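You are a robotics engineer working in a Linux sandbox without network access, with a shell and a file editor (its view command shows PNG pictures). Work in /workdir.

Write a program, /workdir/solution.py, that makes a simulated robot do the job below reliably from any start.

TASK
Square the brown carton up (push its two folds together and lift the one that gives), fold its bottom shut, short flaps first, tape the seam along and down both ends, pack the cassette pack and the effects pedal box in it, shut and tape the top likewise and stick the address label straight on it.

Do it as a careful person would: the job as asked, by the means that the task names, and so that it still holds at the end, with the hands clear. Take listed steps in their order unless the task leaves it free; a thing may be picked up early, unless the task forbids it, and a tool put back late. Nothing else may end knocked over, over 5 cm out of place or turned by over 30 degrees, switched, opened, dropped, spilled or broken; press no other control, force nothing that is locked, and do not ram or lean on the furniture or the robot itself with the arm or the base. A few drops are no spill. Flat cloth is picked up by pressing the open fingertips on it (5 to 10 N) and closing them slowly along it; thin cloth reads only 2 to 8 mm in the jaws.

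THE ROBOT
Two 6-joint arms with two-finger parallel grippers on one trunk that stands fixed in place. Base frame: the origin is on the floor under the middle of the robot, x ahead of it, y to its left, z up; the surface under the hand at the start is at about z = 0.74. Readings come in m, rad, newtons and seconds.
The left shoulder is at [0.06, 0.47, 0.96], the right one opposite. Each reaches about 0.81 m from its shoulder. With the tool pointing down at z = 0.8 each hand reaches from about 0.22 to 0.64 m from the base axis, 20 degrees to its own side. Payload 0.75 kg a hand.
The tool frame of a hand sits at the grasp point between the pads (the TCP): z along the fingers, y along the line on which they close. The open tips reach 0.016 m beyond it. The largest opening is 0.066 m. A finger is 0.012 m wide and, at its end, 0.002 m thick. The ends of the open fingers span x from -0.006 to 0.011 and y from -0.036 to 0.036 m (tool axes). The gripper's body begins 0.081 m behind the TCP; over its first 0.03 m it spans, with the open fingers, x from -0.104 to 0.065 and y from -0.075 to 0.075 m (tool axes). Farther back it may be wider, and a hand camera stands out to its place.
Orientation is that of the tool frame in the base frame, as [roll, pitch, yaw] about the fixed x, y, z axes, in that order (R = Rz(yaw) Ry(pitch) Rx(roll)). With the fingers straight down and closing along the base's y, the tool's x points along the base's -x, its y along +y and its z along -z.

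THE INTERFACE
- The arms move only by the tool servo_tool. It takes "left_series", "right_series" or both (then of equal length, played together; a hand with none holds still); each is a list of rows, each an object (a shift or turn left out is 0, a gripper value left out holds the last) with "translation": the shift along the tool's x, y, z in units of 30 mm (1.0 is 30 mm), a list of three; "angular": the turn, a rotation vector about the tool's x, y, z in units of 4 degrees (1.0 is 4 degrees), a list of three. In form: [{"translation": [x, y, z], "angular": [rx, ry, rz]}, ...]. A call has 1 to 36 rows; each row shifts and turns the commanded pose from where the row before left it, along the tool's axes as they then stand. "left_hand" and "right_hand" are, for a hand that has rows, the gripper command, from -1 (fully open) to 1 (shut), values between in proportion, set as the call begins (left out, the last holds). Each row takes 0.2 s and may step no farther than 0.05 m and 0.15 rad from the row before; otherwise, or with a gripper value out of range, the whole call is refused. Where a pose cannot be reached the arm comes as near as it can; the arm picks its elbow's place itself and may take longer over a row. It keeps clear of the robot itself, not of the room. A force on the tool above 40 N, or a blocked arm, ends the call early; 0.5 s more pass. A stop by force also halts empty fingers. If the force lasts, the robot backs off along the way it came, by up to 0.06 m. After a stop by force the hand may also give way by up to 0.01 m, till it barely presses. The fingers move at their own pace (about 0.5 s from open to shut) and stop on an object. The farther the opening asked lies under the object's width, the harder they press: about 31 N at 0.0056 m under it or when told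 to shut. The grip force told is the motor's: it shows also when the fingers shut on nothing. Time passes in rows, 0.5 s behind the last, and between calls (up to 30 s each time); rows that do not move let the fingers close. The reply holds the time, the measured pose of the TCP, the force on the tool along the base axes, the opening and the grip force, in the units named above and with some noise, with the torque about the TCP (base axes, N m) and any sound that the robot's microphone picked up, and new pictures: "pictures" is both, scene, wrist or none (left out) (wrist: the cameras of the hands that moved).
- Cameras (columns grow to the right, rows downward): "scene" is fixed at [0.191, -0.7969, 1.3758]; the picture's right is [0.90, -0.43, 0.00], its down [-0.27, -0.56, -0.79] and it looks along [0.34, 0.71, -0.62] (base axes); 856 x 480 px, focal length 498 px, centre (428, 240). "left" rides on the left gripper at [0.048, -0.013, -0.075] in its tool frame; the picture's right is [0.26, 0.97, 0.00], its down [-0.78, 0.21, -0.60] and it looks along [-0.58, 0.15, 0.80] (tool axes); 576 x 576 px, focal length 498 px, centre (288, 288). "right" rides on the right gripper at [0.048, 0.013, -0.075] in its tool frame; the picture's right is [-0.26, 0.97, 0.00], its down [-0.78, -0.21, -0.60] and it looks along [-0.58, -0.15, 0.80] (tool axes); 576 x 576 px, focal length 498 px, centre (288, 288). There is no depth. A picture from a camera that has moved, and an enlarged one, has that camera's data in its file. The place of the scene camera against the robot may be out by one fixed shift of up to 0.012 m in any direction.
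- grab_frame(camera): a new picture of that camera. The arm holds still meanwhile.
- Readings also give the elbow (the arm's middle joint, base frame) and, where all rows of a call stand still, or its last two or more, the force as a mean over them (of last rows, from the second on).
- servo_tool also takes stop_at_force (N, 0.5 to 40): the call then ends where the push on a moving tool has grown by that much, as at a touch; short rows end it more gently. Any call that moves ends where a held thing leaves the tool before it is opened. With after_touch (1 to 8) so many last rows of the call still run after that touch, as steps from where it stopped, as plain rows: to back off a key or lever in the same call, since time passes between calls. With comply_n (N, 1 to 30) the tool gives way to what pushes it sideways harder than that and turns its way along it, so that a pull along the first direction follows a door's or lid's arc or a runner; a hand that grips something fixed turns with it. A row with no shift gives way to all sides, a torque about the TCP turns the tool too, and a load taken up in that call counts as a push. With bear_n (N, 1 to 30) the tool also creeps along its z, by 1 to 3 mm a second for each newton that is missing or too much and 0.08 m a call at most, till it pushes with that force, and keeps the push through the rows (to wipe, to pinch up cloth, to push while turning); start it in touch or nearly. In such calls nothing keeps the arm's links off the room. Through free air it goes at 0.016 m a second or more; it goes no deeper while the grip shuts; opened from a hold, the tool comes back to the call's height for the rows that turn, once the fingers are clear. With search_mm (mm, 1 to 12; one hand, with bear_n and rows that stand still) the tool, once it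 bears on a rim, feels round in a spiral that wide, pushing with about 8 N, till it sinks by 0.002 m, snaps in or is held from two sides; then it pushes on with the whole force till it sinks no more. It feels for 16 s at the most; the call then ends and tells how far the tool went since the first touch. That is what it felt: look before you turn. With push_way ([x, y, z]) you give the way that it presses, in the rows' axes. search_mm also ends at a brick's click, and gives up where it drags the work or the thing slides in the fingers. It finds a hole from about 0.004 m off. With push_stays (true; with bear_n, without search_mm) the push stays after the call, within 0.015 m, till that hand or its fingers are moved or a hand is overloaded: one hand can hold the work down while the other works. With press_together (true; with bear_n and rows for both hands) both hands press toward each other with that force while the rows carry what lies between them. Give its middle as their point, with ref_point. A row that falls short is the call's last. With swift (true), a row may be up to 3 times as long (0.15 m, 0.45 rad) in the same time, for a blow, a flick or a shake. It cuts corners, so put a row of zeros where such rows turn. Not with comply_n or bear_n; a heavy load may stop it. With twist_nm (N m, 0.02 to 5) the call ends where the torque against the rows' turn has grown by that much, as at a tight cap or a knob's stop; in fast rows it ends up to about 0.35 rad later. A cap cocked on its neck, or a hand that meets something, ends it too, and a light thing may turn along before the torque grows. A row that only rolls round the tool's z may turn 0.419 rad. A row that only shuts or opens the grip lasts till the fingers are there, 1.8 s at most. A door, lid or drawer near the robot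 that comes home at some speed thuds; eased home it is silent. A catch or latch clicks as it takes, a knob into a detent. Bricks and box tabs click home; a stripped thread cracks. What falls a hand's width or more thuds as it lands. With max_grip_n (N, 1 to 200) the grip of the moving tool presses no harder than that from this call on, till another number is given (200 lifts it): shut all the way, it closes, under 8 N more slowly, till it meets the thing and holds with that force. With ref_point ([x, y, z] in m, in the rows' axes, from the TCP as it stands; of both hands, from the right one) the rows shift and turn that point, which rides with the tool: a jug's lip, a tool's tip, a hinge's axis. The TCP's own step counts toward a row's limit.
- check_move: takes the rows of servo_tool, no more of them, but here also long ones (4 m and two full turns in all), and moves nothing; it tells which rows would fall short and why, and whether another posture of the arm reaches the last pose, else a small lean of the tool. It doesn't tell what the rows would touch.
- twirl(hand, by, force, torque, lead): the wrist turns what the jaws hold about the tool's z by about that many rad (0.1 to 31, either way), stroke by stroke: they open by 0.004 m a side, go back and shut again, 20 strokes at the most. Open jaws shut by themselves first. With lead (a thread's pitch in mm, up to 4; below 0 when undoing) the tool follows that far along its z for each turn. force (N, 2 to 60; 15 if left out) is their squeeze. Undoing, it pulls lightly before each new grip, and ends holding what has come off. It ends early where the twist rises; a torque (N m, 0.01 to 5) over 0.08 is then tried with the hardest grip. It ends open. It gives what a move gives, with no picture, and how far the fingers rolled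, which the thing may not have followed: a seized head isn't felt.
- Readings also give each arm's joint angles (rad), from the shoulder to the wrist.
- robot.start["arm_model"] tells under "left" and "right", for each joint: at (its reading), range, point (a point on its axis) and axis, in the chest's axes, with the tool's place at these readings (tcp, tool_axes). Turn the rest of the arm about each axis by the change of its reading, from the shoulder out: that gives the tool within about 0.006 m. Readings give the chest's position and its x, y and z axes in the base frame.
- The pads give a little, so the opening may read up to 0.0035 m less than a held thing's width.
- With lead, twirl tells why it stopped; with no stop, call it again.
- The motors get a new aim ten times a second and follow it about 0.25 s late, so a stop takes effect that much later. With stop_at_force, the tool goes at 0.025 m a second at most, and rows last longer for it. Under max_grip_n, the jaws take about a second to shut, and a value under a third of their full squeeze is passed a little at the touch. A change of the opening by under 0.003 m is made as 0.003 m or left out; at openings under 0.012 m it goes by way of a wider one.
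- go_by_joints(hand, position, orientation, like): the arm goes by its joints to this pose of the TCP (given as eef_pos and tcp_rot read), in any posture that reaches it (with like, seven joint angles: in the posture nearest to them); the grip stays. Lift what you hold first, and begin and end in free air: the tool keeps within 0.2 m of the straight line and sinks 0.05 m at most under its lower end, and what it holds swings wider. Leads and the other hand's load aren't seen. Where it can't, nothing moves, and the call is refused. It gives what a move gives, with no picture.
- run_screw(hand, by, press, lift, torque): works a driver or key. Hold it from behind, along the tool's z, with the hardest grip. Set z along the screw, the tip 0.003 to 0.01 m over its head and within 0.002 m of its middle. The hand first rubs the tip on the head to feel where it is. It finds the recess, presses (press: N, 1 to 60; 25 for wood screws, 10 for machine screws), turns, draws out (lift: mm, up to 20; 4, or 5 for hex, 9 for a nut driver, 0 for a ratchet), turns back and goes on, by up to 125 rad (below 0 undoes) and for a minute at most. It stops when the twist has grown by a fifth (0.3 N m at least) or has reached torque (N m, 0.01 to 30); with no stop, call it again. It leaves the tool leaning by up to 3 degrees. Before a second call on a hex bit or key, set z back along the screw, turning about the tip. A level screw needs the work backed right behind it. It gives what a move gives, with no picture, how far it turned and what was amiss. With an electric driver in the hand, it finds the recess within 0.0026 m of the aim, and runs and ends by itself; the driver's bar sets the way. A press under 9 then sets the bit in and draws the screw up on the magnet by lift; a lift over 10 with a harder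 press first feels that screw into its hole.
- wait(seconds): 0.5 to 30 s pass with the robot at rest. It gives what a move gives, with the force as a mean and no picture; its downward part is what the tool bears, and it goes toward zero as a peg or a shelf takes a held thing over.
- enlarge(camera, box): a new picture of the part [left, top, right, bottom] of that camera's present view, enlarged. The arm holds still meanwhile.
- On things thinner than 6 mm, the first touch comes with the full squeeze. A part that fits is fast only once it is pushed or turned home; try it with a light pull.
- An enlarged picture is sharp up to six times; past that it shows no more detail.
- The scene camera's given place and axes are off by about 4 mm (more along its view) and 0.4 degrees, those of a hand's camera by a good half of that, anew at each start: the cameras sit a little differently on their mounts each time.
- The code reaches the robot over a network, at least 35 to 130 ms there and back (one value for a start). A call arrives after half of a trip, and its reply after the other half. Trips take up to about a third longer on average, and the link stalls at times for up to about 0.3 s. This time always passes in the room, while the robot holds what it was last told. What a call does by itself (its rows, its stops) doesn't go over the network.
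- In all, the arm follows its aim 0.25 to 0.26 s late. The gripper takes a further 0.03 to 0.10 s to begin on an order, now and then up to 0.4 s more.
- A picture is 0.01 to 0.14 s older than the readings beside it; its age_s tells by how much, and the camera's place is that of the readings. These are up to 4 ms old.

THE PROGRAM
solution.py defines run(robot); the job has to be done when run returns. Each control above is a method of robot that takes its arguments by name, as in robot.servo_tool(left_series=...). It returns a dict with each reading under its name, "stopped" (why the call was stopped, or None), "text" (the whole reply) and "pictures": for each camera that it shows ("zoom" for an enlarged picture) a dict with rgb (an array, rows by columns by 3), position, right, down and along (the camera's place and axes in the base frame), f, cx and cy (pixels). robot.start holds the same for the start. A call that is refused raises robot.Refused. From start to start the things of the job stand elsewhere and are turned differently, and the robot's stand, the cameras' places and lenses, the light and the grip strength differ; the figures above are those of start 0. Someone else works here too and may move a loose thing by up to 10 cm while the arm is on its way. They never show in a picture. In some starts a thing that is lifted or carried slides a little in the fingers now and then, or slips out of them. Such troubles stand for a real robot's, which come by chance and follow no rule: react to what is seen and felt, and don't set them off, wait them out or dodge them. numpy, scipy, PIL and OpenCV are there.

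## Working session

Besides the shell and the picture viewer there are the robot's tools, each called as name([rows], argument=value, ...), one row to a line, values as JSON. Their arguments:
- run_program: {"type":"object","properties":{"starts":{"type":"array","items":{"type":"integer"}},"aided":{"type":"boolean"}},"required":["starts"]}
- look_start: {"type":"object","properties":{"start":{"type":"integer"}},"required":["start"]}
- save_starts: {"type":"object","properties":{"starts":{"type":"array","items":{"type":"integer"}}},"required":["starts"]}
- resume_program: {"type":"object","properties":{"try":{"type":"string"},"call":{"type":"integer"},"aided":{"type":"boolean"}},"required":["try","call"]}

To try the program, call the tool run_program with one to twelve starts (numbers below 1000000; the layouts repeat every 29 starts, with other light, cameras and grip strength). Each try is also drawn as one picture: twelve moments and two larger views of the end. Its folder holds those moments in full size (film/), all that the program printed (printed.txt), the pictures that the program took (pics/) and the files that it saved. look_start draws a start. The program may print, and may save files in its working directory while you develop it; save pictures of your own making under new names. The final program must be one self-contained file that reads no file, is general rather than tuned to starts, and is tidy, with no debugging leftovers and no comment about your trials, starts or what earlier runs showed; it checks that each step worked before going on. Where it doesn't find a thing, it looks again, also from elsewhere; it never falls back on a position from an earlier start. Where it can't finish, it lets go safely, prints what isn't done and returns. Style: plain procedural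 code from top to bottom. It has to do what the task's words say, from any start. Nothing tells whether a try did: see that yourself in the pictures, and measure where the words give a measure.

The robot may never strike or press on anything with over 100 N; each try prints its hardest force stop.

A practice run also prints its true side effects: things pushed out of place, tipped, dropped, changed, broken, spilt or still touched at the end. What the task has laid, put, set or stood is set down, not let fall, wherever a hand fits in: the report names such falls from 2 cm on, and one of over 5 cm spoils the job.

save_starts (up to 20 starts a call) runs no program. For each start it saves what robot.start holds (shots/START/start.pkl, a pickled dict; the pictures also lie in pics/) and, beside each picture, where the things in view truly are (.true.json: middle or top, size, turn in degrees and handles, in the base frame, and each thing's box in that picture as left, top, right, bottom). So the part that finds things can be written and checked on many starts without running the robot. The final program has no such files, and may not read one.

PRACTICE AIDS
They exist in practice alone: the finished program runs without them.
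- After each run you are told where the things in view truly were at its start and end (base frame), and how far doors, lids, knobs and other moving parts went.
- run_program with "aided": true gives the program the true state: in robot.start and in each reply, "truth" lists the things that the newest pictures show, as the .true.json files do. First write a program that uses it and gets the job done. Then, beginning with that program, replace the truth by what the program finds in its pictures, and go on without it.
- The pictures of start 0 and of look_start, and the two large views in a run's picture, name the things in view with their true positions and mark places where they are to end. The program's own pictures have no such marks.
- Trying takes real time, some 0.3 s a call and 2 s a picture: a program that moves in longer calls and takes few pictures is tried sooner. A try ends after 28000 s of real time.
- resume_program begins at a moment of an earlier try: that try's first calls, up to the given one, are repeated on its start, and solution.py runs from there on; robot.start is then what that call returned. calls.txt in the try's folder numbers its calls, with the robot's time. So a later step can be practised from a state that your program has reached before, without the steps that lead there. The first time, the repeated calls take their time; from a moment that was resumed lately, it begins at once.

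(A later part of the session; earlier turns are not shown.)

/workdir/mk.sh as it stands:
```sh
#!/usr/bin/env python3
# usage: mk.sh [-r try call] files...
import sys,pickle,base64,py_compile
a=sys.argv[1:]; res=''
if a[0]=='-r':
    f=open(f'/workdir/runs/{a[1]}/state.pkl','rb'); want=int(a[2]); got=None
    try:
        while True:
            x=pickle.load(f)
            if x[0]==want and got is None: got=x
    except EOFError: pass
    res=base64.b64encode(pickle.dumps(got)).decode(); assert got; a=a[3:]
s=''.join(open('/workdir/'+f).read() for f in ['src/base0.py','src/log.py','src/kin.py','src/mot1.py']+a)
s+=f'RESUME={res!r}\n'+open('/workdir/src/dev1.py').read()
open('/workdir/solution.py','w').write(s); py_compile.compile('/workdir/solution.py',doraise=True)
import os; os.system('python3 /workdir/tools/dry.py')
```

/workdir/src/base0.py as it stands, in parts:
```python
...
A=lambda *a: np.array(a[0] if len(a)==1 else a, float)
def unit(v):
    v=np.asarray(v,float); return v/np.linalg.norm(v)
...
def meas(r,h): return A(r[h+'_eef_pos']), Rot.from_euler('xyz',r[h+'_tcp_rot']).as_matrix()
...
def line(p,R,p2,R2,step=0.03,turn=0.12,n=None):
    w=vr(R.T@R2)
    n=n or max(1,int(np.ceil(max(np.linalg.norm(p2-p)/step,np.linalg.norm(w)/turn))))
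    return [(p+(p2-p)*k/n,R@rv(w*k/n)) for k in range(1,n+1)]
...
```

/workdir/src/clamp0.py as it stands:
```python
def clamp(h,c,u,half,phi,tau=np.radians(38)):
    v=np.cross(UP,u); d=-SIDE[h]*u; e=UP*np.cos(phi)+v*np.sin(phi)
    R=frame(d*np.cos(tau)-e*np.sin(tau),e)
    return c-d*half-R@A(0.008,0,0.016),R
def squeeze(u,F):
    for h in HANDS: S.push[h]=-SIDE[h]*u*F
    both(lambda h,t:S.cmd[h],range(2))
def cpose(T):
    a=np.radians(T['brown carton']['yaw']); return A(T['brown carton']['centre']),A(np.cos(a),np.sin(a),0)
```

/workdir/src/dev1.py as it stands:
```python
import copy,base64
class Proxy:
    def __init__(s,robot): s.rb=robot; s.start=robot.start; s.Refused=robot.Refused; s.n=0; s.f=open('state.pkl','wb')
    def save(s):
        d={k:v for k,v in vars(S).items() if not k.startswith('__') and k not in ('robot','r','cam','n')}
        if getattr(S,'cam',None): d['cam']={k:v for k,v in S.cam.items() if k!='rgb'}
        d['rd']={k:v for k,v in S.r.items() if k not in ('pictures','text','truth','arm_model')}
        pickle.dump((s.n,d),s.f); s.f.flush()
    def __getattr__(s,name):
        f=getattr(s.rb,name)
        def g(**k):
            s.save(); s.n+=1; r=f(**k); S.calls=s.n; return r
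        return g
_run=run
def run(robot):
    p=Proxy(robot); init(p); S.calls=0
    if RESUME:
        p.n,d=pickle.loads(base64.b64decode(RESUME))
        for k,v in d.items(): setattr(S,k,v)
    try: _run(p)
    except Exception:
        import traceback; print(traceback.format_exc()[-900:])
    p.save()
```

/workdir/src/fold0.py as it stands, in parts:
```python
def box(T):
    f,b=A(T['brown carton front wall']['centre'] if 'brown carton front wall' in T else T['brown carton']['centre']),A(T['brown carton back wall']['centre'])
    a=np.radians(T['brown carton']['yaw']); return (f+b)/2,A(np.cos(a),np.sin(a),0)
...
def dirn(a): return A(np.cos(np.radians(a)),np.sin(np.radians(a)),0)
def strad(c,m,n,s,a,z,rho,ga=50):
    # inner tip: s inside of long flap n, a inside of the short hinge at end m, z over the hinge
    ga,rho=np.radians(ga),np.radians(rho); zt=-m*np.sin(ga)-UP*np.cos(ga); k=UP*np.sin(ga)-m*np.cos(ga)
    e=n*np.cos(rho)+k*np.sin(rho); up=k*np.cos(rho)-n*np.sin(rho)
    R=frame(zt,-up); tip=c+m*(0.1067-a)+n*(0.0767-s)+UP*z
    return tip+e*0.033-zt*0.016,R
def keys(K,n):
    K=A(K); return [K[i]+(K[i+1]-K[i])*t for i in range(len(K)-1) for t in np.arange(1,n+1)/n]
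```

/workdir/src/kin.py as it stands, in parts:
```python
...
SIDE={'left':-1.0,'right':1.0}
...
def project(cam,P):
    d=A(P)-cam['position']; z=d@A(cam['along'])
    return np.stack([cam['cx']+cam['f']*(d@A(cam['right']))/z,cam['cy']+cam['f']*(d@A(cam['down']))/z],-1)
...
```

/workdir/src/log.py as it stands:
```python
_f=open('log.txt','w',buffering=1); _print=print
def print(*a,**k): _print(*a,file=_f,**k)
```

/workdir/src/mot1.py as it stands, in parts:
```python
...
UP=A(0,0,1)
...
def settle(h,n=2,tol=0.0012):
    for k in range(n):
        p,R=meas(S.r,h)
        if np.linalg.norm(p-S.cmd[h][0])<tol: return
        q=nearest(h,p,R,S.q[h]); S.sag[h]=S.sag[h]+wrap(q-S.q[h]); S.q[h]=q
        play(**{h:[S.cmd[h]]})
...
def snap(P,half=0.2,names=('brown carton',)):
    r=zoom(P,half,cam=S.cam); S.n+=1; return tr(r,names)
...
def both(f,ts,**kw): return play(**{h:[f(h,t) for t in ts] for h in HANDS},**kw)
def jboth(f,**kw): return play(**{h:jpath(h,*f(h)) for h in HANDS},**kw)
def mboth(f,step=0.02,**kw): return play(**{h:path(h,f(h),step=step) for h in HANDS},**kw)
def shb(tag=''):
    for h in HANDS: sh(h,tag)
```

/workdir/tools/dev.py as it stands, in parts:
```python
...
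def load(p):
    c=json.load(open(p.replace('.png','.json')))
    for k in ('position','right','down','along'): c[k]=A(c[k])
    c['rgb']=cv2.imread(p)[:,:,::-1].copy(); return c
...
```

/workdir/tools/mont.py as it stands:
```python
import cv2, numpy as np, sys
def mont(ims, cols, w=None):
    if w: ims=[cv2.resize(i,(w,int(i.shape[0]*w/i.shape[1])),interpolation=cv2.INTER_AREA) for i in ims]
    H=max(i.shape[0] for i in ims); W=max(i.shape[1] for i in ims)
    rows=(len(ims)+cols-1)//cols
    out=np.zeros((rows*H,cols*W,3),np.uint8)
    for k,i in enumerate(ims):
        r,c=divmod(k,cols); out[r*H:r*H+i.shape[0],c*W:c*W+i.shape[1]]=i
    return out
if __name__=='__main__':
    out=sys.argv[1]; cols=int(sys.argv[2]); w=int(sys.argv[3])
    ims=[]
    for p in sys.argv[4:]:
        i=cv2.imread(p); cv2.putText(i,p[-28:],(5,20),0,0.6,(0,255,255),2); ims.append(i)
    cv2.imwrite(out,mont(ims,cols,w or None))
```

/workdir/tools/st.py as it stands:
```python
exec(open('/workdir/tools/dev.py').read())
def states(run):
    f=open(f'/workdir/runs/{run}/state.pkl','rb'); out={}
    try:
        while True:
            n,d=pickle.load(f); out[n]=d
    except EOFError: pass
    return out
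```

View /workdir/view/a.png

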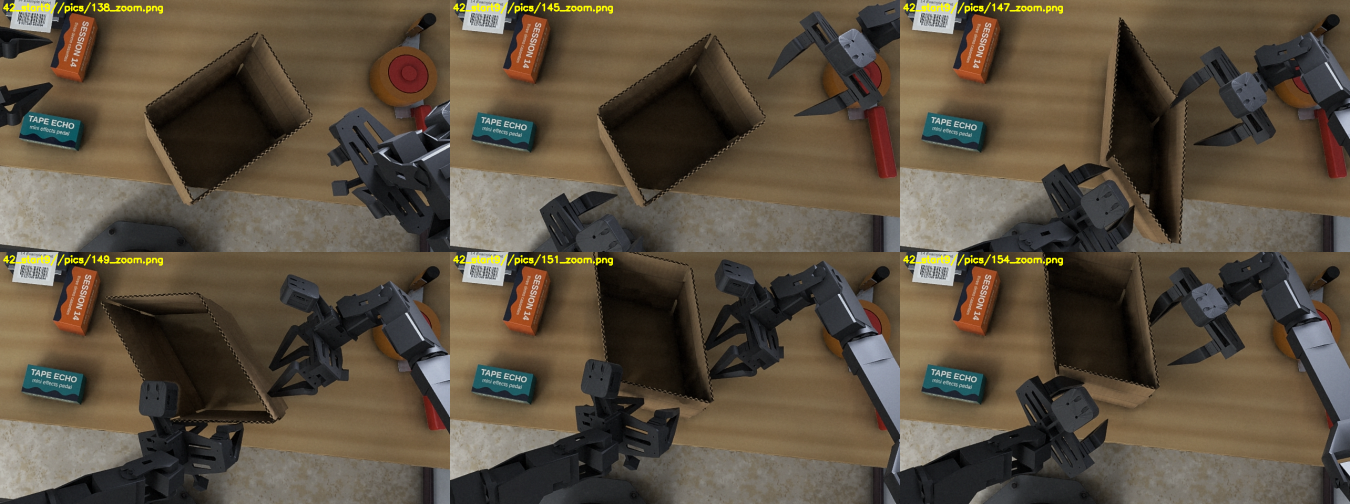

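```bash
cd /workdir; cat > tools/ov.py <<'E'
exec(open('/workdir/tools/st.py').read())
import sys
def overlay(run,call,png):
    d=states(run)[call]; cam=load(f'/workdir/runs/{run}/pics/{png}'); im=cam['rgb'].copy()
    for h in ('left','right'):
        p,R=meas(d['rd'],h); w=d['rd'][h+'_width']/2
        for s in (-1,1): cv2.circle(im,tuple(int(x) for x in project(cam,p+R@A(0,s*(w+0.001),0.016))),4,(0,255,0),1)
    for n,t in d.get('T',{}).items():
        if 'bottom flap' in n:
            c=A(t['centre']); e=unit(c-A(t['pivot'])); a=A(t['axis']); L=0.105 if ('front' in n or 'back' in n) else 0.072
            q=project(cam,[c+e*0.0375+a*L,c+e*0.0375-a*L]).astype(int); cv2.line(im,tuple(q[0]),tuple(q[1]),(255,0,0),1)
    return im
if __name__=='__main__': save('view/a.png',overlay(sys.argv[1],int(sys.argv[2]),sys.argv[3]))
E
python3 tools/ov.py 042_start9 115 145_zoom.png
```

```text
(no output)
```

View /workdir/view/a.png

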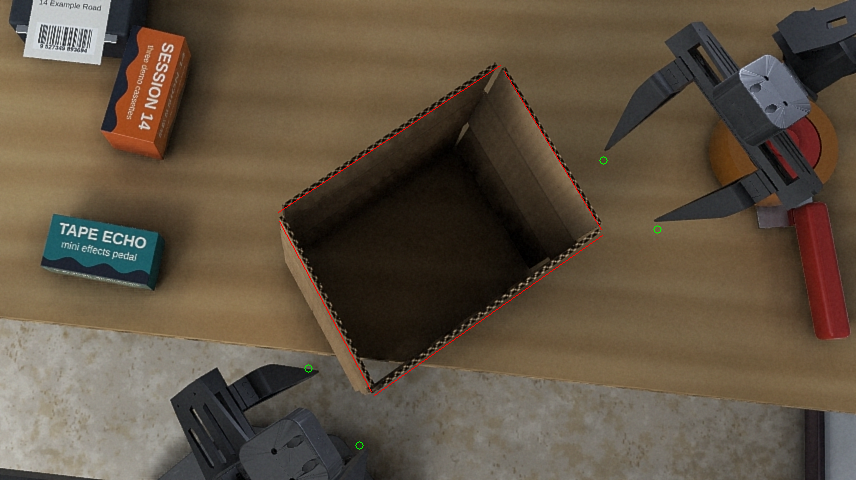

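```bash
cd /workdir; cat > exp/f5.py <<'E'
def run(robot):
    c=A(0.412,-0.121,0.913); d=dirn(129); n=-dirn(39)
    f=lambda h,k:strad(c,-SIDE[h]*d,n,*k); s=0.0767-0.033+0.066
    jboth(lambda h:f(h,(s,-0.05,0.09,0,40)),lg=-1,rg=-1); mboth(lambda h:f(h,(s,-0.025,0.055,0,45))); settle('left'); settle('right')
    both(f,keys([(s,-0.025,0.055,0,45),(s,0,0.055,0,45),(s,0.025,0.045,0,45)],4)); shb(); snap(c)
    both(f,keys([(s,0.025,0.045,0,45),(s,0.045,0.02,0,45),(s,0.045,-0.012,0,45)],5)); shb(); robot.wait(seconds=8); snap(c)
    both(f,keys([(s,0.045,-0.012,0,45),(s,0.035,0.04,0,45),(s,-0.02,0.07,0,45)],4)); T=snap(c)
    c,u=box(T); c[2]=0.913; d=u*np.sign(u@d); n=-np.cross(d,UP)
    both(f,keys([(s,-0.02,0.07,0,45),(0.045,-0.02,0.07,0,50),(0.045,0.01,0.055,0,50)],4)); settle('left'); settle('right')
    both(f,keys([(0.045,0.01,0.055,0),(0.045,0.04,0.035,0),(0.045,0.043,-0.008,0)],4)); shb(); snap(c)
    both(f,keys([(0.045,0.043,-0.008,0),(0.045,0.043,-0.008,60)],12)); shb(); snap(c)
    both(f,keys([(0.045,0.043,-0.008,60),(0.085,0.043,-0.008,50)],8)); shb(); snap(c)
    both(f,keys([(0.085,0.043,-0.008,50),(0.105,0.043,-0.004,30),(0.115,0.043,0,0)],6)); shb(); snap(c)
E
./mk.sh -r 041_start9 109 src/clamp0.py src/fold0.py exp/f5.py
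```

```text
dry ok
```

```bash
cd /workdir && ls && ls src exp tools && cat mk.sh && cat src/base0.py src/log.py src/kin.py src/mot1.py
```

```text
__pycache__
exp
mk.sh
pics
runs
shots
solution.py
src
start0
tools
view
exp:
c1.py
c2.py
e1.py
e2.py
e3.py
e4.py
f1.py
f2.py
f3.py
f4.py
f5.py
g1.py
g2.py
id1.py
id2.py
k1.py
p1.py
s1.py
s2.py
s3.py
t1.py

src:
base0.py
clamp0.py
dev1.py
fold0.py
gun0.py
kin.py
log.py
mot0.py
mot1.py

tools:
dev.py
dry.py
last.sh
mont.py
ov.py
plan.py
st.py
tplan.py
#!/usr/bin/env python3
# usage: mk.sh [-r try call] files...
import sys,pickle,base64,py_compile
a=sys.argv[1:]; res=''
if a[0]=='-r':
    f=open(f'/workdir/runs/{a[1]}/state.pkl','rb'); want=int(a[2]); got=None
    try:
        while True:
            x=pickle.load(f)
            if x[0]==want and got is None: got=x
    except EOFError: pass
    res=base64.b64encode(pickle.dumps(got)).decode(); assert got; a=a[3:]
s=''.join(open('/workdir/'+f).read() for f in ['src/base0.py','src/log.py','src/kin.py','src/mot1.py']+a)
s+=f'RESUME={res!r}\n'+open('/workdir/src/dev1.py').read()
open('/workdir/solution.py','w').write(s); py_compile.compile('/workdir/solution.py',doraise=True)
import os; os.system('python3 /workdir/tools/dry.py')
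import numpy as np, cv2, json, pickle
from scipy.spatial.transform import Rotation as Rot
np.set_printoptions(precision=4, suppress=True, linewidth=200)
A=lambda *a: np.array(a[0] if len(a)==1 else a, float)
def unit(v):
    v=np.asarray(v,float); return v/np.linalg.norm(v)
def rv(v): return Rot.from_rotvec(v).as_matrix()
def vr(R): return Rot.from_matrix(R).as_rotvec()
def Rz(a): return rv([0,0,a])
def frame(z,x):
    z=unit(z); x=unit(np.asarray(x,float)-z*np.dot(x,z)); return np.column_stack([x,np.cross(z,x),z])
def meas(r,h): return A(r[h+'_eef_pos']), Rot.from_euler('xyz',r[h+'_tcp_rot']).as_matrix()
class S: pass
def init(robot):
    S.robot=robot; S.r=robot.start; S.n=0
    S.cmd={h:meas(S.r,h) for h in ('left','right')}
def rows_to(p,R,path):
    rows=[]
    for p2,R2 in path:
        rows.append({'translation':[float(x) for x in R.T@(p2-p)/0.03],'angular':[float(x) for x in vr(R.T@R2)/np.radians(4)]})
        p,R=p2,R2
    return rows
def line(p,R,p2,R2,step=0.03,turn=0.12,n=None):
    w=vr(R.T@R2)
    n=n or max(1,int(np.ceil(max(np.linalg.norm(p2-p)/step,np.linalg.norm(w)/turn))))
    return [(p+(p2-p)*k/n,R@rv(w*k/n)) for k in range(1,n+1)]
def show(tag=''):
    r=S.r
    for h in ('left','right'):
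        p,R=meas(r,h); pc,Rc=S.cmd[h]
        print(tag,h,'p',p,'err',p-pc,np.degrees(vr(R@Rc.T)).round(1),'F',r[h+'_contact_force'],'w',r[h+'_width'],'stop',r['stopped'])
def move(h,p2,R2=None,grip=None,step=0.03,turn=0.12,**kw):
    p,R=S.cmd[h]
    if R2 is None: R2=R
    path=line(p,R,A(p2),R2,step,turn)
    for i in range(0,len(path),36):
        a={h+'_series':rows_to(*S.cmd[h],path[i:i+36])}
        if grip is not None: a[h+'_hand']=grip
        S.r=S.robot.servo_tool(**a,**kw); S.cmd[h]=path[i:i+36][-1]
    return S.r
def truth(r): return {t['name']:t for t in r.get('truth',[])}
_f=open('log.txt','w',buffering=1); _print=print
def print(*a,**k): _print(*a,file=_f,**k)
def Ry(a): return rv([0,a,0])
def Rx(a): return rv([a,0,0])
SIDE={'left':-1.0,'right':1.0}
SHOULDER={'left':A(0.06,0.47,0.96),'right':A(0.06,-0.47,0.96)}
UPPER,BEND,FORE,HAND=0.30585,0.1959,0.3,0.1997
LIMITS=A([[-3.05,3.05],[-1.815,1.22],[0.035,3.10],[-3.05,3.05],[-1.83,2.199],[-3.05,3.05]])
def joints(r,h):
    q=A(r[h+'_joint angles'])[[0,1,3,4,5,6]]; s=SIDE[h]
    return q*A(s,1,1,s,1,s)
def fk(h,q):
    B=Rz(q[0]); e=SHOULDER[h]+B@Ry(q[1]+BEND)@A(0,0,UPPER)
    F=B@Ry(q[1]+q[2]); w=e+F[:,2]*FORE
    R=F@Rz(q[3])@Ry(q[4])@Rz(q[5])
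    return w+R[:,2]*HAND,R,e,w
def wrap(a): return (a+np.pi)%(2*np.pi)-np.pi
def ik(h,p,R):
    d=p-R[:,2]*HAND-SHOULDER[h]; D=np.linalg.norm(d)
    if D>=UPPER+FORE-1e-4 or D<0.03: return []
    q0=np.arctan2(d[1],d[0]); el=np.arctan2(np.hypot(d[0],d[1]),d[2])
    a=np.arccos((UPPER**2+D*D-FORE**2)/(2*UPPER*D)); b=np.arccos((FORE**2+D*D-UPPER**2)/(2*FORE*D))
    q1=el-a-BEND; q2=el+b-q1
    M=(Rz(q0)@Ry(q1+q2)).T@R
    q4=np.arccos(np.clip(M[2,2],-1,1)); q3=np.arctan2(M[1,2],M[0,2]); q5=np.arctan2(M[2,1],-M[2,0])
    return [A(q0,q1,q2,q3,q4,q5),A(q0,q1,q2,wrap(q3+np.pi),-q4,wrap(q5+np.pi))]
def margin(q): return min((q-LIMITS[:,0]).min(),(LIMITS[:,1]-q).min())
def reach(h,p,R): return UPPER+FORE-np.linalg.norm(p-R[:,2]*HAND-SHOULDER[h])
def project(cam,P):
    d=A(P)-cam['position']; z=d@A(cam['along'])
    return np.stack([cam['cx']+cam['f']*(d@A(cam['right']))/z,cam['cy']+cam['f']*(d@A(cam['down']))/z],-1)
def ray(cam,px):
    px=A(px); return A(cam['along'])+((px[...,0:1]-cam['cx'])*A(cam['right'])+(px[...,1:2]-cam['cy'])*A(cam['down']))/cam['f']
def on_plane(cam,px,z):
    d=ray(cam,px); return A(cam['position'])+d*((z-cam['position'][2])/d[...,2:3])
def zoom(P,half=0.15,camera='scene',cam=None):
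    cam=cam or S.cam
    c=project(cam,P); s=half*cam['f']/((A(P)-cam['position'])@A(cam['along']))
    H,W=(480,856) if camera=='scene' else (576,576)
    box=[int(max(0,c[0]-s*W/H)),int(max(0,c[1]-s)),int(min(W,c[0]+s*W/H)),int(min(H,c[1]+s))]
    return S.robot.enlarge(camera=camera,box=box)
def jac(h,q):
    p,R,e,w=fk(h,q); B=Rz(q[0]); F=B@Ry(q[1]+q[2])
    ax=[A(0,0,1),B[:,1],B[:,1],F[:,2],(F@Rz(q[3]))[:,1],R[:,2]]; at=[SHOULDER[h],SHOULDER[h],e,w,w,w]
    return np.array([np.r_[np.cross(a,p-o),a] for a,o in zip(ax,at)]).T
import re
HANDS=('left','right')
UP=A(0,0,1)
DOWN=frame([0,0,-1],[-1,0,0])
PLAY=A(0.0025,0.019,0.0065,0.004,0.004,0.003); SAG=A(-0.001,0.007,0.003,0.003,0.002,-0.001)
STIFF=A(200,150,150,45,50,10)
_init=init
def init(robot):
    _init(robot); S.sent=dict(S.cmd); S.q={h:joints(S.r,h) for h in HANDS}
    S.way={h:np.zeros(6) for h in HANDS}; S.sag={h:np.zeros(6) for h in HANDS}
    S.push={h:np.zeros(3) for h in HANDS}
    S.cam=robot.start['pictures'].get('scene')
def nearest(h,p,R,q):
    s=ik(h,p,R)
    if not s: return None
    return min(s,key=lambda x:np.abs(wrap(x-q))[3:].sum())
def lead(h,p,R):
    q=nearest(h,p,R,S.q[h])
    if q is None or margin(q)<0:
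        print('UNREACHABLE',h,p,R[:,2],reach(h,p,R),q); raise RuntimeError('unreachable')
    S.way[h]=np.clip(S.way[h]+wrap(q-S.q[h])/0.0015,-1,1); S.q[h]=q
    return fk(h,q+PLAY*S.way[h]-S.sag[h]+jac(h,q)[:3].T@S.push[h]/STIFF)[:2]
def play(left=None,right=None,lg=None,rg=None,**kw):
    S.robot.save()
    paths={h:list(p) for h,p in (('left',left),('right',right)) if p}
    n=max(len(p) for p in paths.values())
    last={h:S.sent[h] for h in paths}; out={h:[] for h in paths}
    for k in range(n):
        nxt={h:lead(h,*p[min(k,len(p)-1)]) for h,p in paths.items()}
        m=max(len(line(*last[h],*nxt[h],0.048,0.145)) for h in paths)
        for h in paths: out[h]+=line(*last[h],*nxt[h],n=m)
        last=nxt
    n=len(out[h]); pics=kw.pop('pictures',None)
    for h in paths: S.cmd[h]=paths[h][-1]
    for i in range(0,n,36):
        a={}
        for h,g in (('left',lg),('right',rg)):
            if h in paths:
                a[h+'_series']=rows_to(*S.sent[h],out[h][i:i+36])
                if g is not None: a[h+'_hand']=g
        if pics and i+36>=n: a['pictures']=pics
        S.r=S.robot.servo_tool(**a,**kw); S.n+=1
        for h in paths: S.sent[h]=out[h][i:i+36][-1]
        L=[l for l in S.r['text'].split('\n') if not re.match(r'(left|right)_(eef_pos|tcp_rot|contact_force|torque|width|gripper_force|joint angles|elbow)|chest|time_s|(left|right) joints allow|stopped',l)]
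        if L: print('   text:',L)
        if 'out of reach' in S.r['text']: raise RuntimeError('desync')
        if S.r['stopped']:
            print('STOPPED',S.r['stopped'][:90])
            for h in paths: S.cmd[h]=S.sent[h]=meas(S.r,h); S.q[h]=joints(S.r,h); S.way[h]*=0; S.sag[h]*=0
            break
    return S.r
def path(h,*way,step=0.03,turn=0.12):
    p,R=S.cmd[h]; out=[]
    for w in way:
        p2,R2=w if isinstance(w,tuple) else (w,R)
        out+=line(p,R,A(p2),R2,step,turn); p,R=A(p2),R2
    return out
def mv(h,*way,grip=None,step=0.03,turn=0.12,**kw):
    return play(**{h:path(h,*way,step=step,turn=turn),h[0]+'g':grip},**kw)
def settle(h,n=2,tol=0.0012):
    for k in range(n):
        p,R=meas(S.r,h)
        if np.linalg.norm(p-S.cmd[h][0])<tol: return
        q=nearest(h,p,R,S.q[h]); S.sag[h]=S.sag[h]+wrap(q-S.q[h]); S.q[h]=q
        play(**{h:[S.cmd[h]]})
def jpath(h,p2,R2,flip=None):
    q=joints(S.r,h); p,R=S.cmd[h]
    q=min(ik(h,p,R),key=lambda s:np.abs(wrap(s-q)).sum())
    s=[x for x in ik(h,A(p2),R2) if margin(x)>0]
    q2=min(s,key=lambda s:np.abs(s-q).sum()) if flip is None else ik(h,A(p2),R2)[flip]
    n=2
    while True:
        out=[fk(h,q+(q2-q)*k/n)[:2] for k in range(n+1)]
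        if all(np.linalg.norm(a[0]-b[0])<0.04 and np.linalg.norm(vr(a[1].T@b[1]))<0.13 for a,b in zip(out,out[1:])) and np.abs(q2-q).max()/n<0.2: return out[1:]
        n+=1
def jmv(h,p2,R2,grip=None,flip=None,**kw): return play(**{h:jpath(h,p2,R2,flip),h[0]+'g':grip},**kw)
def sh(h,tag=''):
    r=S.r; p,R=meas(r,h); pc,Rc=S.cmd[h]
    print(f'[{S.calls}]',tag,h[0],'p',p.round(3),'err',((p-pc)*1000).round(1),np.degrees(vr(R@Rc.T)).round(1),'F',r[h+'_contact_force'],'w',r[h+'_width'],r[h+'_gripper_force'])
def tr(r,names=('brown carton',)):
    T=truth(r); S.T={**getattr(S,"T",{}),**T}; s=""
    for n in names:
        if n in T: t=T[n]; s+=f"{n} {t['centre']} yaw {t['yaw']} tilt {t['tilt']} | "
    for n,t in sorted(T.items()):
        if 'now' in t: w=n.split()[2:]; s+=''.join(x[0] for x in w[:2])+f"={t['now']:.0f} "
    print(f"   T[{S.calls}]:",s); return T
def snap(P,half=0.2,names=('brown carton',)):
    r=zoom(P,half,cam=S.cam); S.n+=1; return tr(r,names)
def pic(c):
    r=S.robot.grab_frame(camera=c); S.n+=1
    if c=='scene': S.cam=r['pictures']['scene']
    return r
def opening(w): return float(np.clip(1-2*w/0.066,-1,1))
def touch(h,d=-UP,far=0.04,step=0.004,lag=0.004,coarse=0):
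    if coarse: mv(h,S.cmd[h][0]+d*coarse,step=0.008)
    for k in range(int(far/step)):
        mv(h,S.cmd[h][0]+d*step)
        if (S.cmd[h][0]-meas(S.r,h)[0])@d>lag: return True
    return False
def cam_in_tool(h):
    s=SIDE[h]
    Ct=np.column_stack([[-0.26*s,0.97,0],[-0.78,-0.21*s,-0.6],[-0.58,-0.15*s,0.8]]); U,_,V=np.linalg.svd(Ct)
    return A(0.048,0.013*s,-0.075),U@V
def lookpose(h,pos,look,zmin=0.77):
    best=None; pc,Ct=cam_in_tool(h)
    for roll in np.radians(np.arange(0,360,10)):
        al=unit(look-pos); x=unit(np.cross(al,[0.3,1,0.1])); x=rv(al*roll)@x
        R=np.column_stack([x,np.cross(al,x),al])@Ct.T; p=pos-R@pc
        pts=p+A([[0,0.036,0.016],[0,-0.036,0.016],[0.065,0,-0.075],[-0.104,0,-0.1],[0.025,0.075,-0.08],[0.025,-0.075,-0.08],[-0.025,0.075,-0.08],[-0.025,-0.075,-0.08],[0.03,0.03,-0.2],[-0.03,-0.03,-0.2]])@R.T
        for q in ik(h,p,R)[:1]:
            if pts[:,2].min()>zmin and margin(q)>0.1:
                sc=min(margin(q),reach(h,p,R)*10)-0.1*abs(q[5])-0.1*abs(q[3])
                if best is None or sc>best[0]: best=(sc,p,R)
    return best and best[1:]
def goz(h,z,tol=0.0012,n=8):
    for k in range(n):
        e=z-meas(S.r,h)[0][2]
        if abs(e)<tol: return
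        mv(h,S.cmd[h][0]+UP*np.clip(e*1.2,-0.008,0.008))

def both(f,ts,**kw): return play(**{h:[f(h,t) for t in ts] for h in HANDS},**kw)
def jboth(f,**kw): return play(**{h:jpath(h,*f(h)) for h in HANDS},**kw)
def mboth(f,step=0.02,**kw): return play(**{h:path(h,f(h),step=step) for h in HANDS},**kw)
def shb(tag=''):
    for h in HANDS: sh(h,tag)
```

```bash
cd /workdir && cat src/clamp0.py src/fold0.py src/gun0.py src/dev1.py exp/f5.py exp/t1.py; cat tools/last.sh
```

```text
def clamp(h,c,u,half,phi,tau=np.radians(38)):
    v=np.cross(UP,u); d=-SIDE[h]*u; e=UP*np.cos(phi)+v*np.sin(phi)
    R=frame(d*np.cos(tau)-e*np.sin(tau),e)
    return c-d*half-R@A(0.008,0,0.016),R
def squeeze(u,F):
    for h in HANDS: S.push[h]=-SIDE[h]*u*F
    both(lambda h,t:S.cmd[h],range(2))
def cpose(T):
    a=np.radians(T['brown carton']['yaw']); return A(T['brown carton']['centre']),A(np.cos(a),np.sin(a),0)
def box(T):
    f,b=A(T['brown carton front wall']['centre'] if 'brown carton front wall' in T else T['brown carton']['centre']),A(T['brown carton back wall']['centre'])
    a=np.radians(T['brown carton']['yaw']); return (f+b)/2,A(np.cos(a),np.sin(a),0)
def fpose(P,n,r,al,ga,off=0.004):
    al,ga=np.radians(al),np.radians(ga)
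    tip=P+r*(UP*np.cos(al)-n*np.sin(al))+off*(n*np.cos(al)+UP*np.sin(al))
    R=frame(-n*np.sin(ga)-UP*np.cos(ga),-n*np.cos(ga)+UP*np.sin(ga))
    return tip-R@A(-0.003,0,0.016),R
def lpose(c,u,h,r,al,off=0.005,up=0,out=0,ga=0.8):
    n=np.cross(UP,u)*SIDE[h]; m=u*SIDE[h]; al=np.radians(al)
    tip=c+n*0.0767+r*(UP*np.cos(al)-n*np.sin(al))+off*(n*np.cos(al)+UP*np.sin(al))+UP*up+m*out
    R=frame(-m*np.sin(ga)-UP*np.cos(ga),-m*np.cos(ga)+UP*np.sin(ga))
    return tip-R@A(0,0,0.016),R
def lpose2(c,u,h,r,al,off=0.004,up=0,out=0,lean=0.3,along=0.9):
    n=-np.cross(UP,u)*SIDE[h]; m=u*SIDE[h]; al=np.radians(al)
    tip=c+n*0.0767+r*(UP*np.cos(al)-n*np.sin(al))+off*(n*np.cos(al)+UP*np.sin(al))+UP*up+m*out
    R=frame(-(m*along+n*lean+UP*0.8),-UP)
    return tip-R@A(0,0,0.016),R
def hold(c,d,s,z,w=0.0,ga=0.8):
    R=frame(-d*np.sin(ga)-UP*np.cos(ga),-UP)
    return c+d*s+np.cross(-d,UP)*-w+UP*z-R@A(0.008,0,0.016),R
def dirn(a): return A(np.cos(np.radians(a)),np.sin(np.radians(a)),0)
def strad(c,m,n,s,a,z,rho,ga=50):
    # inner tip: s inside of long flap n, a inside of the short hinge at end m, z over the hinge
    ga,rho=np.radians(ga),np.radians(rho); zt=-m*np.sin(ga)-UP*np.cos(ga); k=UP*np.sin(ga)-m*np.cos(ga)
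    e=n*np.cos(rho)+k*np.sin(rho); up=k*np.cos(rho)-n*np.sin(rho)
    R=frame(zt,-up); tip=c+m*(0.1067-a)+n*(0.0767-s)+UP*z
    return tip+e*0.033-zt*0.016,R
def keys(K,n):
    K=A(K); return [K[i]+(K[i+1]-K[i])*t for i in range(len(K)-1) for t in np.arange(1,n+1)/n]
from scipy.optimize import least_squares
ROLLER=A(0.1415,-0.051,0.0); HANDLE=A(-0.093,-0.017,0)
def gunpose(g,R0):
    c=A(g['centre']); h=A(g['handles'][0])
    def f(x):
        R=rv(x)@R0; u=R[:,0]
        return np.r_[(c+R@HANDLE-h)/0.001,(np.degrees(np.arccos(R[2,2]))-g['tilt'])/0.7,np.degrees(wrap(np.arctan2(u[1],u[0])-np.radians(g['yaw'])))*np.hypot(u[0],u[1])/0.7,x/0.3]
    s=least_squares(f,np.zeros(3)); return c,rv(s.x)@R0
def gunsee(half=0.15,at=None,h='right'):
    p,R=meas(S.r,h)
    r=zoom(p+R@S.g[0]*0.8 if at is None else at,half,cam=S.cam); S.n+=1
    T=truth(r); g=T.get('red tape gun')
    if g:
        c,Rg=gunpose(g,R@S.g[1]); ro=c+Rg@ROLLER; S.g=(R.T@(ro-p),R.T@Rg)
        print('   roller',ro.round(3),'u',Rg[:,0].round(2),'w',Rg[:,2].round(2),'in tool',(S.g[0]*1000).round(0),'rot',np.degrees(vr(S.g[1]@DOWN)).round(1))
    new=[(n,T[n]) for n in T if 'tape' in n and n!='red tape gun']
    if new: print('   ',new)
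    return T
def gpose(ro,d,el):
    # travel direction d (horizontal), handle elevation el
    el=np.radians(el); u=-(d*np.cos(el)+UP*np.sin(el)); w=np.cross(-d,UP); Rg=np.column_stack([u,np.cross(w,u),w])
    R=Rg@S.g[1].T; return A(ro)-R@S.g[0],R
def gpath(*way,d,step=0.01,turn=5):
    out=[]
    for (a,ea),(b,eb) in zip(way,way[1:]):
        n=max(1,int(np.ceil(max(np.linalg.norm(A(b)-a)/step,abs(eb-ea)/turn))))
        out+=[gpose(A(a)+(A(b)-a)*k/n,d,ea+(eb-ea)*k/n) for k in range(1,n+1)]
    return out
def txt():
    t=S.r['text']; L=[l for l in t.split('\n') if not l.startswith(('left_','right_','chest','time_s'))]
    if L: print('   text:',L)
import copy,base64
class Proxy:
    def __init__(s,robot): s.rb=robot; s.start=robot.start; s.Refused=robot.Refused; s.n=0; s.f=open('state.pkl','wb')
    def save(s):
        d={k:v for k,v in vars(S).items() if not k.startswith('__') and k not in ('robot','r','cam','n')}
        if getattr(S,'cam',None): d['cam']={k:v for k,v in S.cam.items() if k!='rgb'}
        d['rd']={k:v for k,v in S.r.items() if k not in ('pictures','text','truth','arm_model')}
        pickle.dump((s.n,d),s.f); s.f.flush()
    def __getattr__(s,name):
        f=getattr(s.rb,name)
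        def g(**k):
            s.save(); s.n+=1; r=f(**k); S.calls=s.n; return r
        return g
_run=run
def run(robot):
    p=Proxy(robot); init(p); S.calls=0
    if RESUME:
        p.n,d=pickle.loads(base64.b64decode(RESUME))
        for k,v in d.items(): setattr(S,k,v)
    try: _run(p)
    except Exception:
        import traceback; print(traceback.format_exc()[-900:])
    p.save()
def run(robot):
    c=A(0.412,-0.121,0.913); d=dirn(129); n=-dirn(39)
    f=lambda h,k:strad(c,-SIDE[h]*d,n,*k); s=0.0767-0.033+0.066
    jboth(lambda h:f(h,(s,-0.05,0.09,0,40)),lg=-1,rg=-1); mboth(lambda h:f(h,(s,-0.025,0.055,0,45))); settle('left'); settle('right')
    both(f,keys([(s,-0.025,0.055,0,45),(s,0,0.055,0,45),(s,0.025,0.045,0,45)],4)); shb(); snap(c)
    both(f,keys([(s,0.025,0.045,0,45),(s,0.045,0.02,0,45),(s,0.045,-0.012,0,45)],5)); shb(); robot.wait(seconds=8); snap(c)
    both(f,keys([(s,0.045,-0.012,0,45),(s,0.035,0.04,0,45),(s,-0.02,0.07,0,45)],4)); T=snap(c)
    c,u=box(T); c[2]=0.913; d=u*np.sign(u@d); n=-np.cross(d,UP)
    both(f,keys([(s,-0.02,0.07,0,45),(0.045,-0.02,0.07,0,50),(0.045,0.01,0.055,0,50)],4)); settle('left'); settle('right')
    both(f,keys([(0.045,0.01,0.055,0),(0.045,0.04,0.035,0),(0.045,0.043,-0.008,0)],4)); shb(); snap(c)
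    both(f,keys([(0.045,0.043,-0.008,0),(0.045,0.043,-0.008,60)],12)); shb(); snap(c)
    both(f,keys([(0.045,0.043,-0.008,60),(0.085,0.043,-0.008,50)],8)); shb(); snap(c)
    both(f,keys([(0.085,0.043,-0.008,50),(0.105,0.043,-0.004,30),(0.115,0.043,0,0)],6)); shb(); snap(c)
def run(robot):
    c=A(0.376,-0.114,0.918); d=dirn(112)
    mboth(lambda h:(S.cmd[h][0]-d*SIDE[h]*0.1+UP*0.06,S.cmd[h][1]),lg=-1,rg=-1)
    g=dict(centre=[0.529,-0.486,0.769],yaw=10); u=dirn(10); v=np.cross(UP,u)
    R=frame(-UP,-u); p=A(g['centre'])-u*0.055-v*0.017; p[2]=0.764
    jmv('right',p+UP*0.15,R)
    mv('left',hold(c,d,0,0.07)); settle('left'); mv('left',hold(c,d,0,-0.012),step=0.008); sh('left'); snap(c)
    c2=A(0.41,-0.125,0.918); d2=dirn(132)
    play(left=[hold(c+(c2-c)*t,dirn(112+20*t),0,-0.012) for t in np.linspace(0,1,12)]); sh('left'); snap(c)
    mv('right',p+UP*0.04,step=0.015); settle('right'); mv('right',p,step=0.01); settle('right'); mv('right',p,p,p,grip=1); sh('right')
    Rg=np.column_stack([u,v,UP]); S.g=(R.T@(A(g['centre'])+Rg@ROLLER-p),R.T@Rg)
    mv('right',p+UP*0.1,p+UP*0.2+A(-0.03,0.03,0),step=0.01); sh('right'); gunsee(0.2)
#!/bin/bash
# usage: last.sh [cols] [width] [pattern] [lastN]
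d=$(ls -d /workdir/runs/*/ | sort | tail -1); echo $d; cat $d/printed.txt $d/log.txt | grep -v 'mean force' | cut -c1-260
python3 /workdir/tools/mont.py /workdir/view/a.png ${1:-3} ${2:-450} $(ls $d/pics/*.png | grep -v '/000_' | grep -E "${3:-png}" | tail -${4:-6})
```

resume_program(try="041_start9", call=109, aided=true)

```text
start 9: the program ran to its end; ended at 315 s after 12 calls; force stops 0; side effects: none; picture: runs/043_start9/film.png
truly, at the start (base frame, m): brown carton middle [0.49, -0.055, 0.742], turned -90.0 degrees; cassette pack middle [0.548, 0.108, 0.775], turned 164.0 degrees; brown carton inside top [0.445, -0.055, 0.818], turned -90.0 degrees; effects pedal box middle [0.387, 0.18, 0.764], turned -94.0 degrees; address label middle [0.62, 0.24, 0.815], turned -90.0 degrees; brown carton back bottom flap middle [0.401, -0.205, 0.751], turned to 0.0 degrees (shut 90.0, open 0.0); brown carton front bottom flap middle [0.401, -0.055, 0.742], turned to 0.0 degrees (shut 90.0, open 0.0); brown carton back wall middle [0.49, -0.205, 0.751], turned to 178.0 degrees (shut 90.0, open 0.0); brown carton left bottom flap middle [0.405, -0.025, 0.748], turned to 0.0 degrees (shut 90.0, open 0.0); brown carton left wall middle [0.49, -0.025, 0.748], turned to 2.0 degrees (shut 90.0, open 0.0); brown carton back top flap middle [0.579, -0.205, 0.751], turned to 0.0 degrees (shut 90.0, open 0.0); brown carton front top flap middle [0.579, -0.055, 0.742], turned to 0.0 degrees (shut 90.0, open 0.0); brown carton left top flap middle [0.575, -0.025, 0.748], turned to 0.0 degrees (shut 90.0, open 0.0); label feeder middle [0.646, 0.24, 0.777], turned -90.0 degrees; red tape gun middle [0.529, -0.486, 0.769], turned 10.0 degrees
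truly, at the end (base frame, m): brown carton middle [0.43, -0.085, 0.866], turned 173.0 degrees; cassette pack middle [0.551, 0.159, 0.775], turned 172.0 degrees; brown carton inside top [0.421, -0.161, 0.911], turned 173.0 degrees; effects pedal box middle [0.387, 0.18, 0.764], turned -94.0 degrees; address label middle [0.62, 0.24, 0.815], turned -90.0 degrees; brown carton left bottom flap middle [0.495, -0.163, 0.951], turned to 0.6 degrees (shut 90.0, open 0.0); brown carton right bottom flap middle [0.284, -0.137, 0.951], turned to 1.4 degrees (shut 90.0, open 0.0); brown carton front bottom flap middle [0.43, -0.084, 0.955], turned to -1.3 degrees (shut 90.0, open 0.0); brown carton left wall middle [0.495, -0.163, 0.866], turned to 64.0 degrees (shut 90.0, open 0.0); brown carton back bottom flap middle [0.348, -0.215, 0.955], turned to -1.0 degrees (shut 90.0, open 0.0); brown carton right wall middle [0.283, -0.137, 0.866], turned to 64.0 degrees (shut 90.0, open 0.0); brown carton back wall middle [0.348, -0.215, 0.866], turned to 116.0 degrees (shut 90.0, open 0.0); brown carton left top flap middle [0.494, -0.163, 0.782], turned to 1.3 degrees (shut 90.0, open 0.0); brown carton right top flap middle [0.283, -0.136, 0.782], turned to -0.0 degrees (shut 90.0, open 0.0); brown carton front top flap middle [0.43, -0.084, 0.778], turned to -0.8 degrees (shut 90.0, open 0.0); brown carton back top flap middle [0.348, -0.215, 0.778], turned to 0.1 degrees (shut 90.0, open 0.0)
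truly, parts that move: brown carton back bottom flap turns from 90 (shut) to 0 (open) degrees: 0 at the start, -1.1 to 1.2 on the way, -1 at the end; brown carton front bottom flap turns from 90 (shut) to 0 (open) degrees: 0 at the start, -1.5 to 0 on the way, -1.3 at the end; brown carton back wall turns from 90 (shut) to 0 (open) degrees: 178 at the start, 95.9 to 178 on the way, 116 at the end; brown carton left bottom flap turns from 90 (shut) to 0 (open) degrees: 0 at the start, 0 to 1.4 on the way, 0.6 at the end; brown carton left wall turns from 90 (shut) to 0 (open) degrees: 2 at the start, 2 to 84.1 on the way, 64 at the end; brown carton back top flap turns from 90 (shut) to 0 (open) degrees: 0 at the start, -1.6 to 0.1 on the way, 0.1 at the end; brown carton front top flap turns from 90 (shut) to 0 (open) degrees: 0 at the start, -2.5 to 1.4 on the way, -0.8 at the end; brown carton left top flap turns from 90 (shut) to 0 (open) degrees: 0 at the start, 0 to 1.4 on the way, 1.3 at the end
```

```bash
cd /workdir && tools/last.sh 3 450 zoom 6
```

```text
/workdir/runs/043_start9/
[115]  l p [ 0.352 -0.047  0.965] err [-2.   1.3 -3.9] [0.5 0.2 0.1] F [-4.6, 7.7, -1.6] w 0.066 0.0
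[115]  r p [ 0.473 -0.195  0.97 ] err [ 2.8 -1.6  0.3] [ 0.1  0.2 -0.2] F [11.5, 3.1, 1.0] w 0.0655 0.0
   T[116]: brown carton [0.448, -0.086, 0.866] yaw 170.0 tilt 90 | bb=-0 bt=-0 bw=126 fb=-1 ft=1 lb=1 lt=1 lw=54 rb=4 rt=-0 rw=54 
[117]  l p [ 0.367 -0.07   0.932] err [ 0.5 -5.4 19.2] [-2.4 -0.8  0.2] F [-1.4, 0.0, 12.8] w 0.066 0.2
[117]  r p [ 0.462 -0.177  0.926] err [ 4.6  0.4 13.9] [ 0.7 -0.3 -1. ] F [3.5, -2.3, 13.8] w 0.0656 0.3
   T[119]: brown carton [0.444, -0.097, 0.866] yaw -176.0 tilt 90 | bb=-1 bt=-2 bw=146 fb=-2 ft=-2 lb=1 lt=1 lw=34 rb=2 rt=-0 rw=34 
   T[121]: brown carton [0.43, -0.085, 0.866] yaw 173.0 tilt 90 | bb=-1 bt=0 bw=116 fb=-1 ft=-1 lb=1 lt=1 lw=64 rb=1 rt=-0 rw=64 
UNREACHABLE left [ 0.2498 -0.1492  0.9941] [ 0.717  -0.088  -0.6915] -0.021656616368038395 None
py", line 284, in run
    try: _run(p)
         ~~~~^^^
  File "solution.py", line 259, in run
    both(f,keys([(s,-0.02,0.07,0,45),(0.045,-0.02,0.07,0,50),(0.045,0.01,0.055,0,50)],4)); settle('left'); settle('right')
    ~~~~^^^^^^^^^^^^^^^^^^^^^^^^^^^^^^^^^^^^^^^^^^^^^^^^^^^^^^^^^^^^^^^^^^^^^^^^^^^^^^^^^
  File "solution.py", line 207, in both
    def both(f,ts,**kw): return play(**{h:[f(h,t) for t in ts] for h in HANDS},**kw)
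                                ~~~~^^^^^^^^^^^^^^^^^^^^^^^^^^^^^^^^^^^^^^^^^^^^^^^^
  File "solution.py", line 115, in play
    nxt={h:lead(h,*p[min(k,len(p)-1)]) for h,p in paths.items()}
           ~~~~^^^^^^^^^^^^^^^^^^^^^^^
  File "solution.py", line 106, in lead
    print('UNREACHABLE',h,p,R[:,2],reach(h,p,R),q); raise RuntimeError('unreachable')
                                                    ^^^^^^^^^^^^^^^^^^^^^^^^^^^^^^^^^
RuntimeError: unreachable
```

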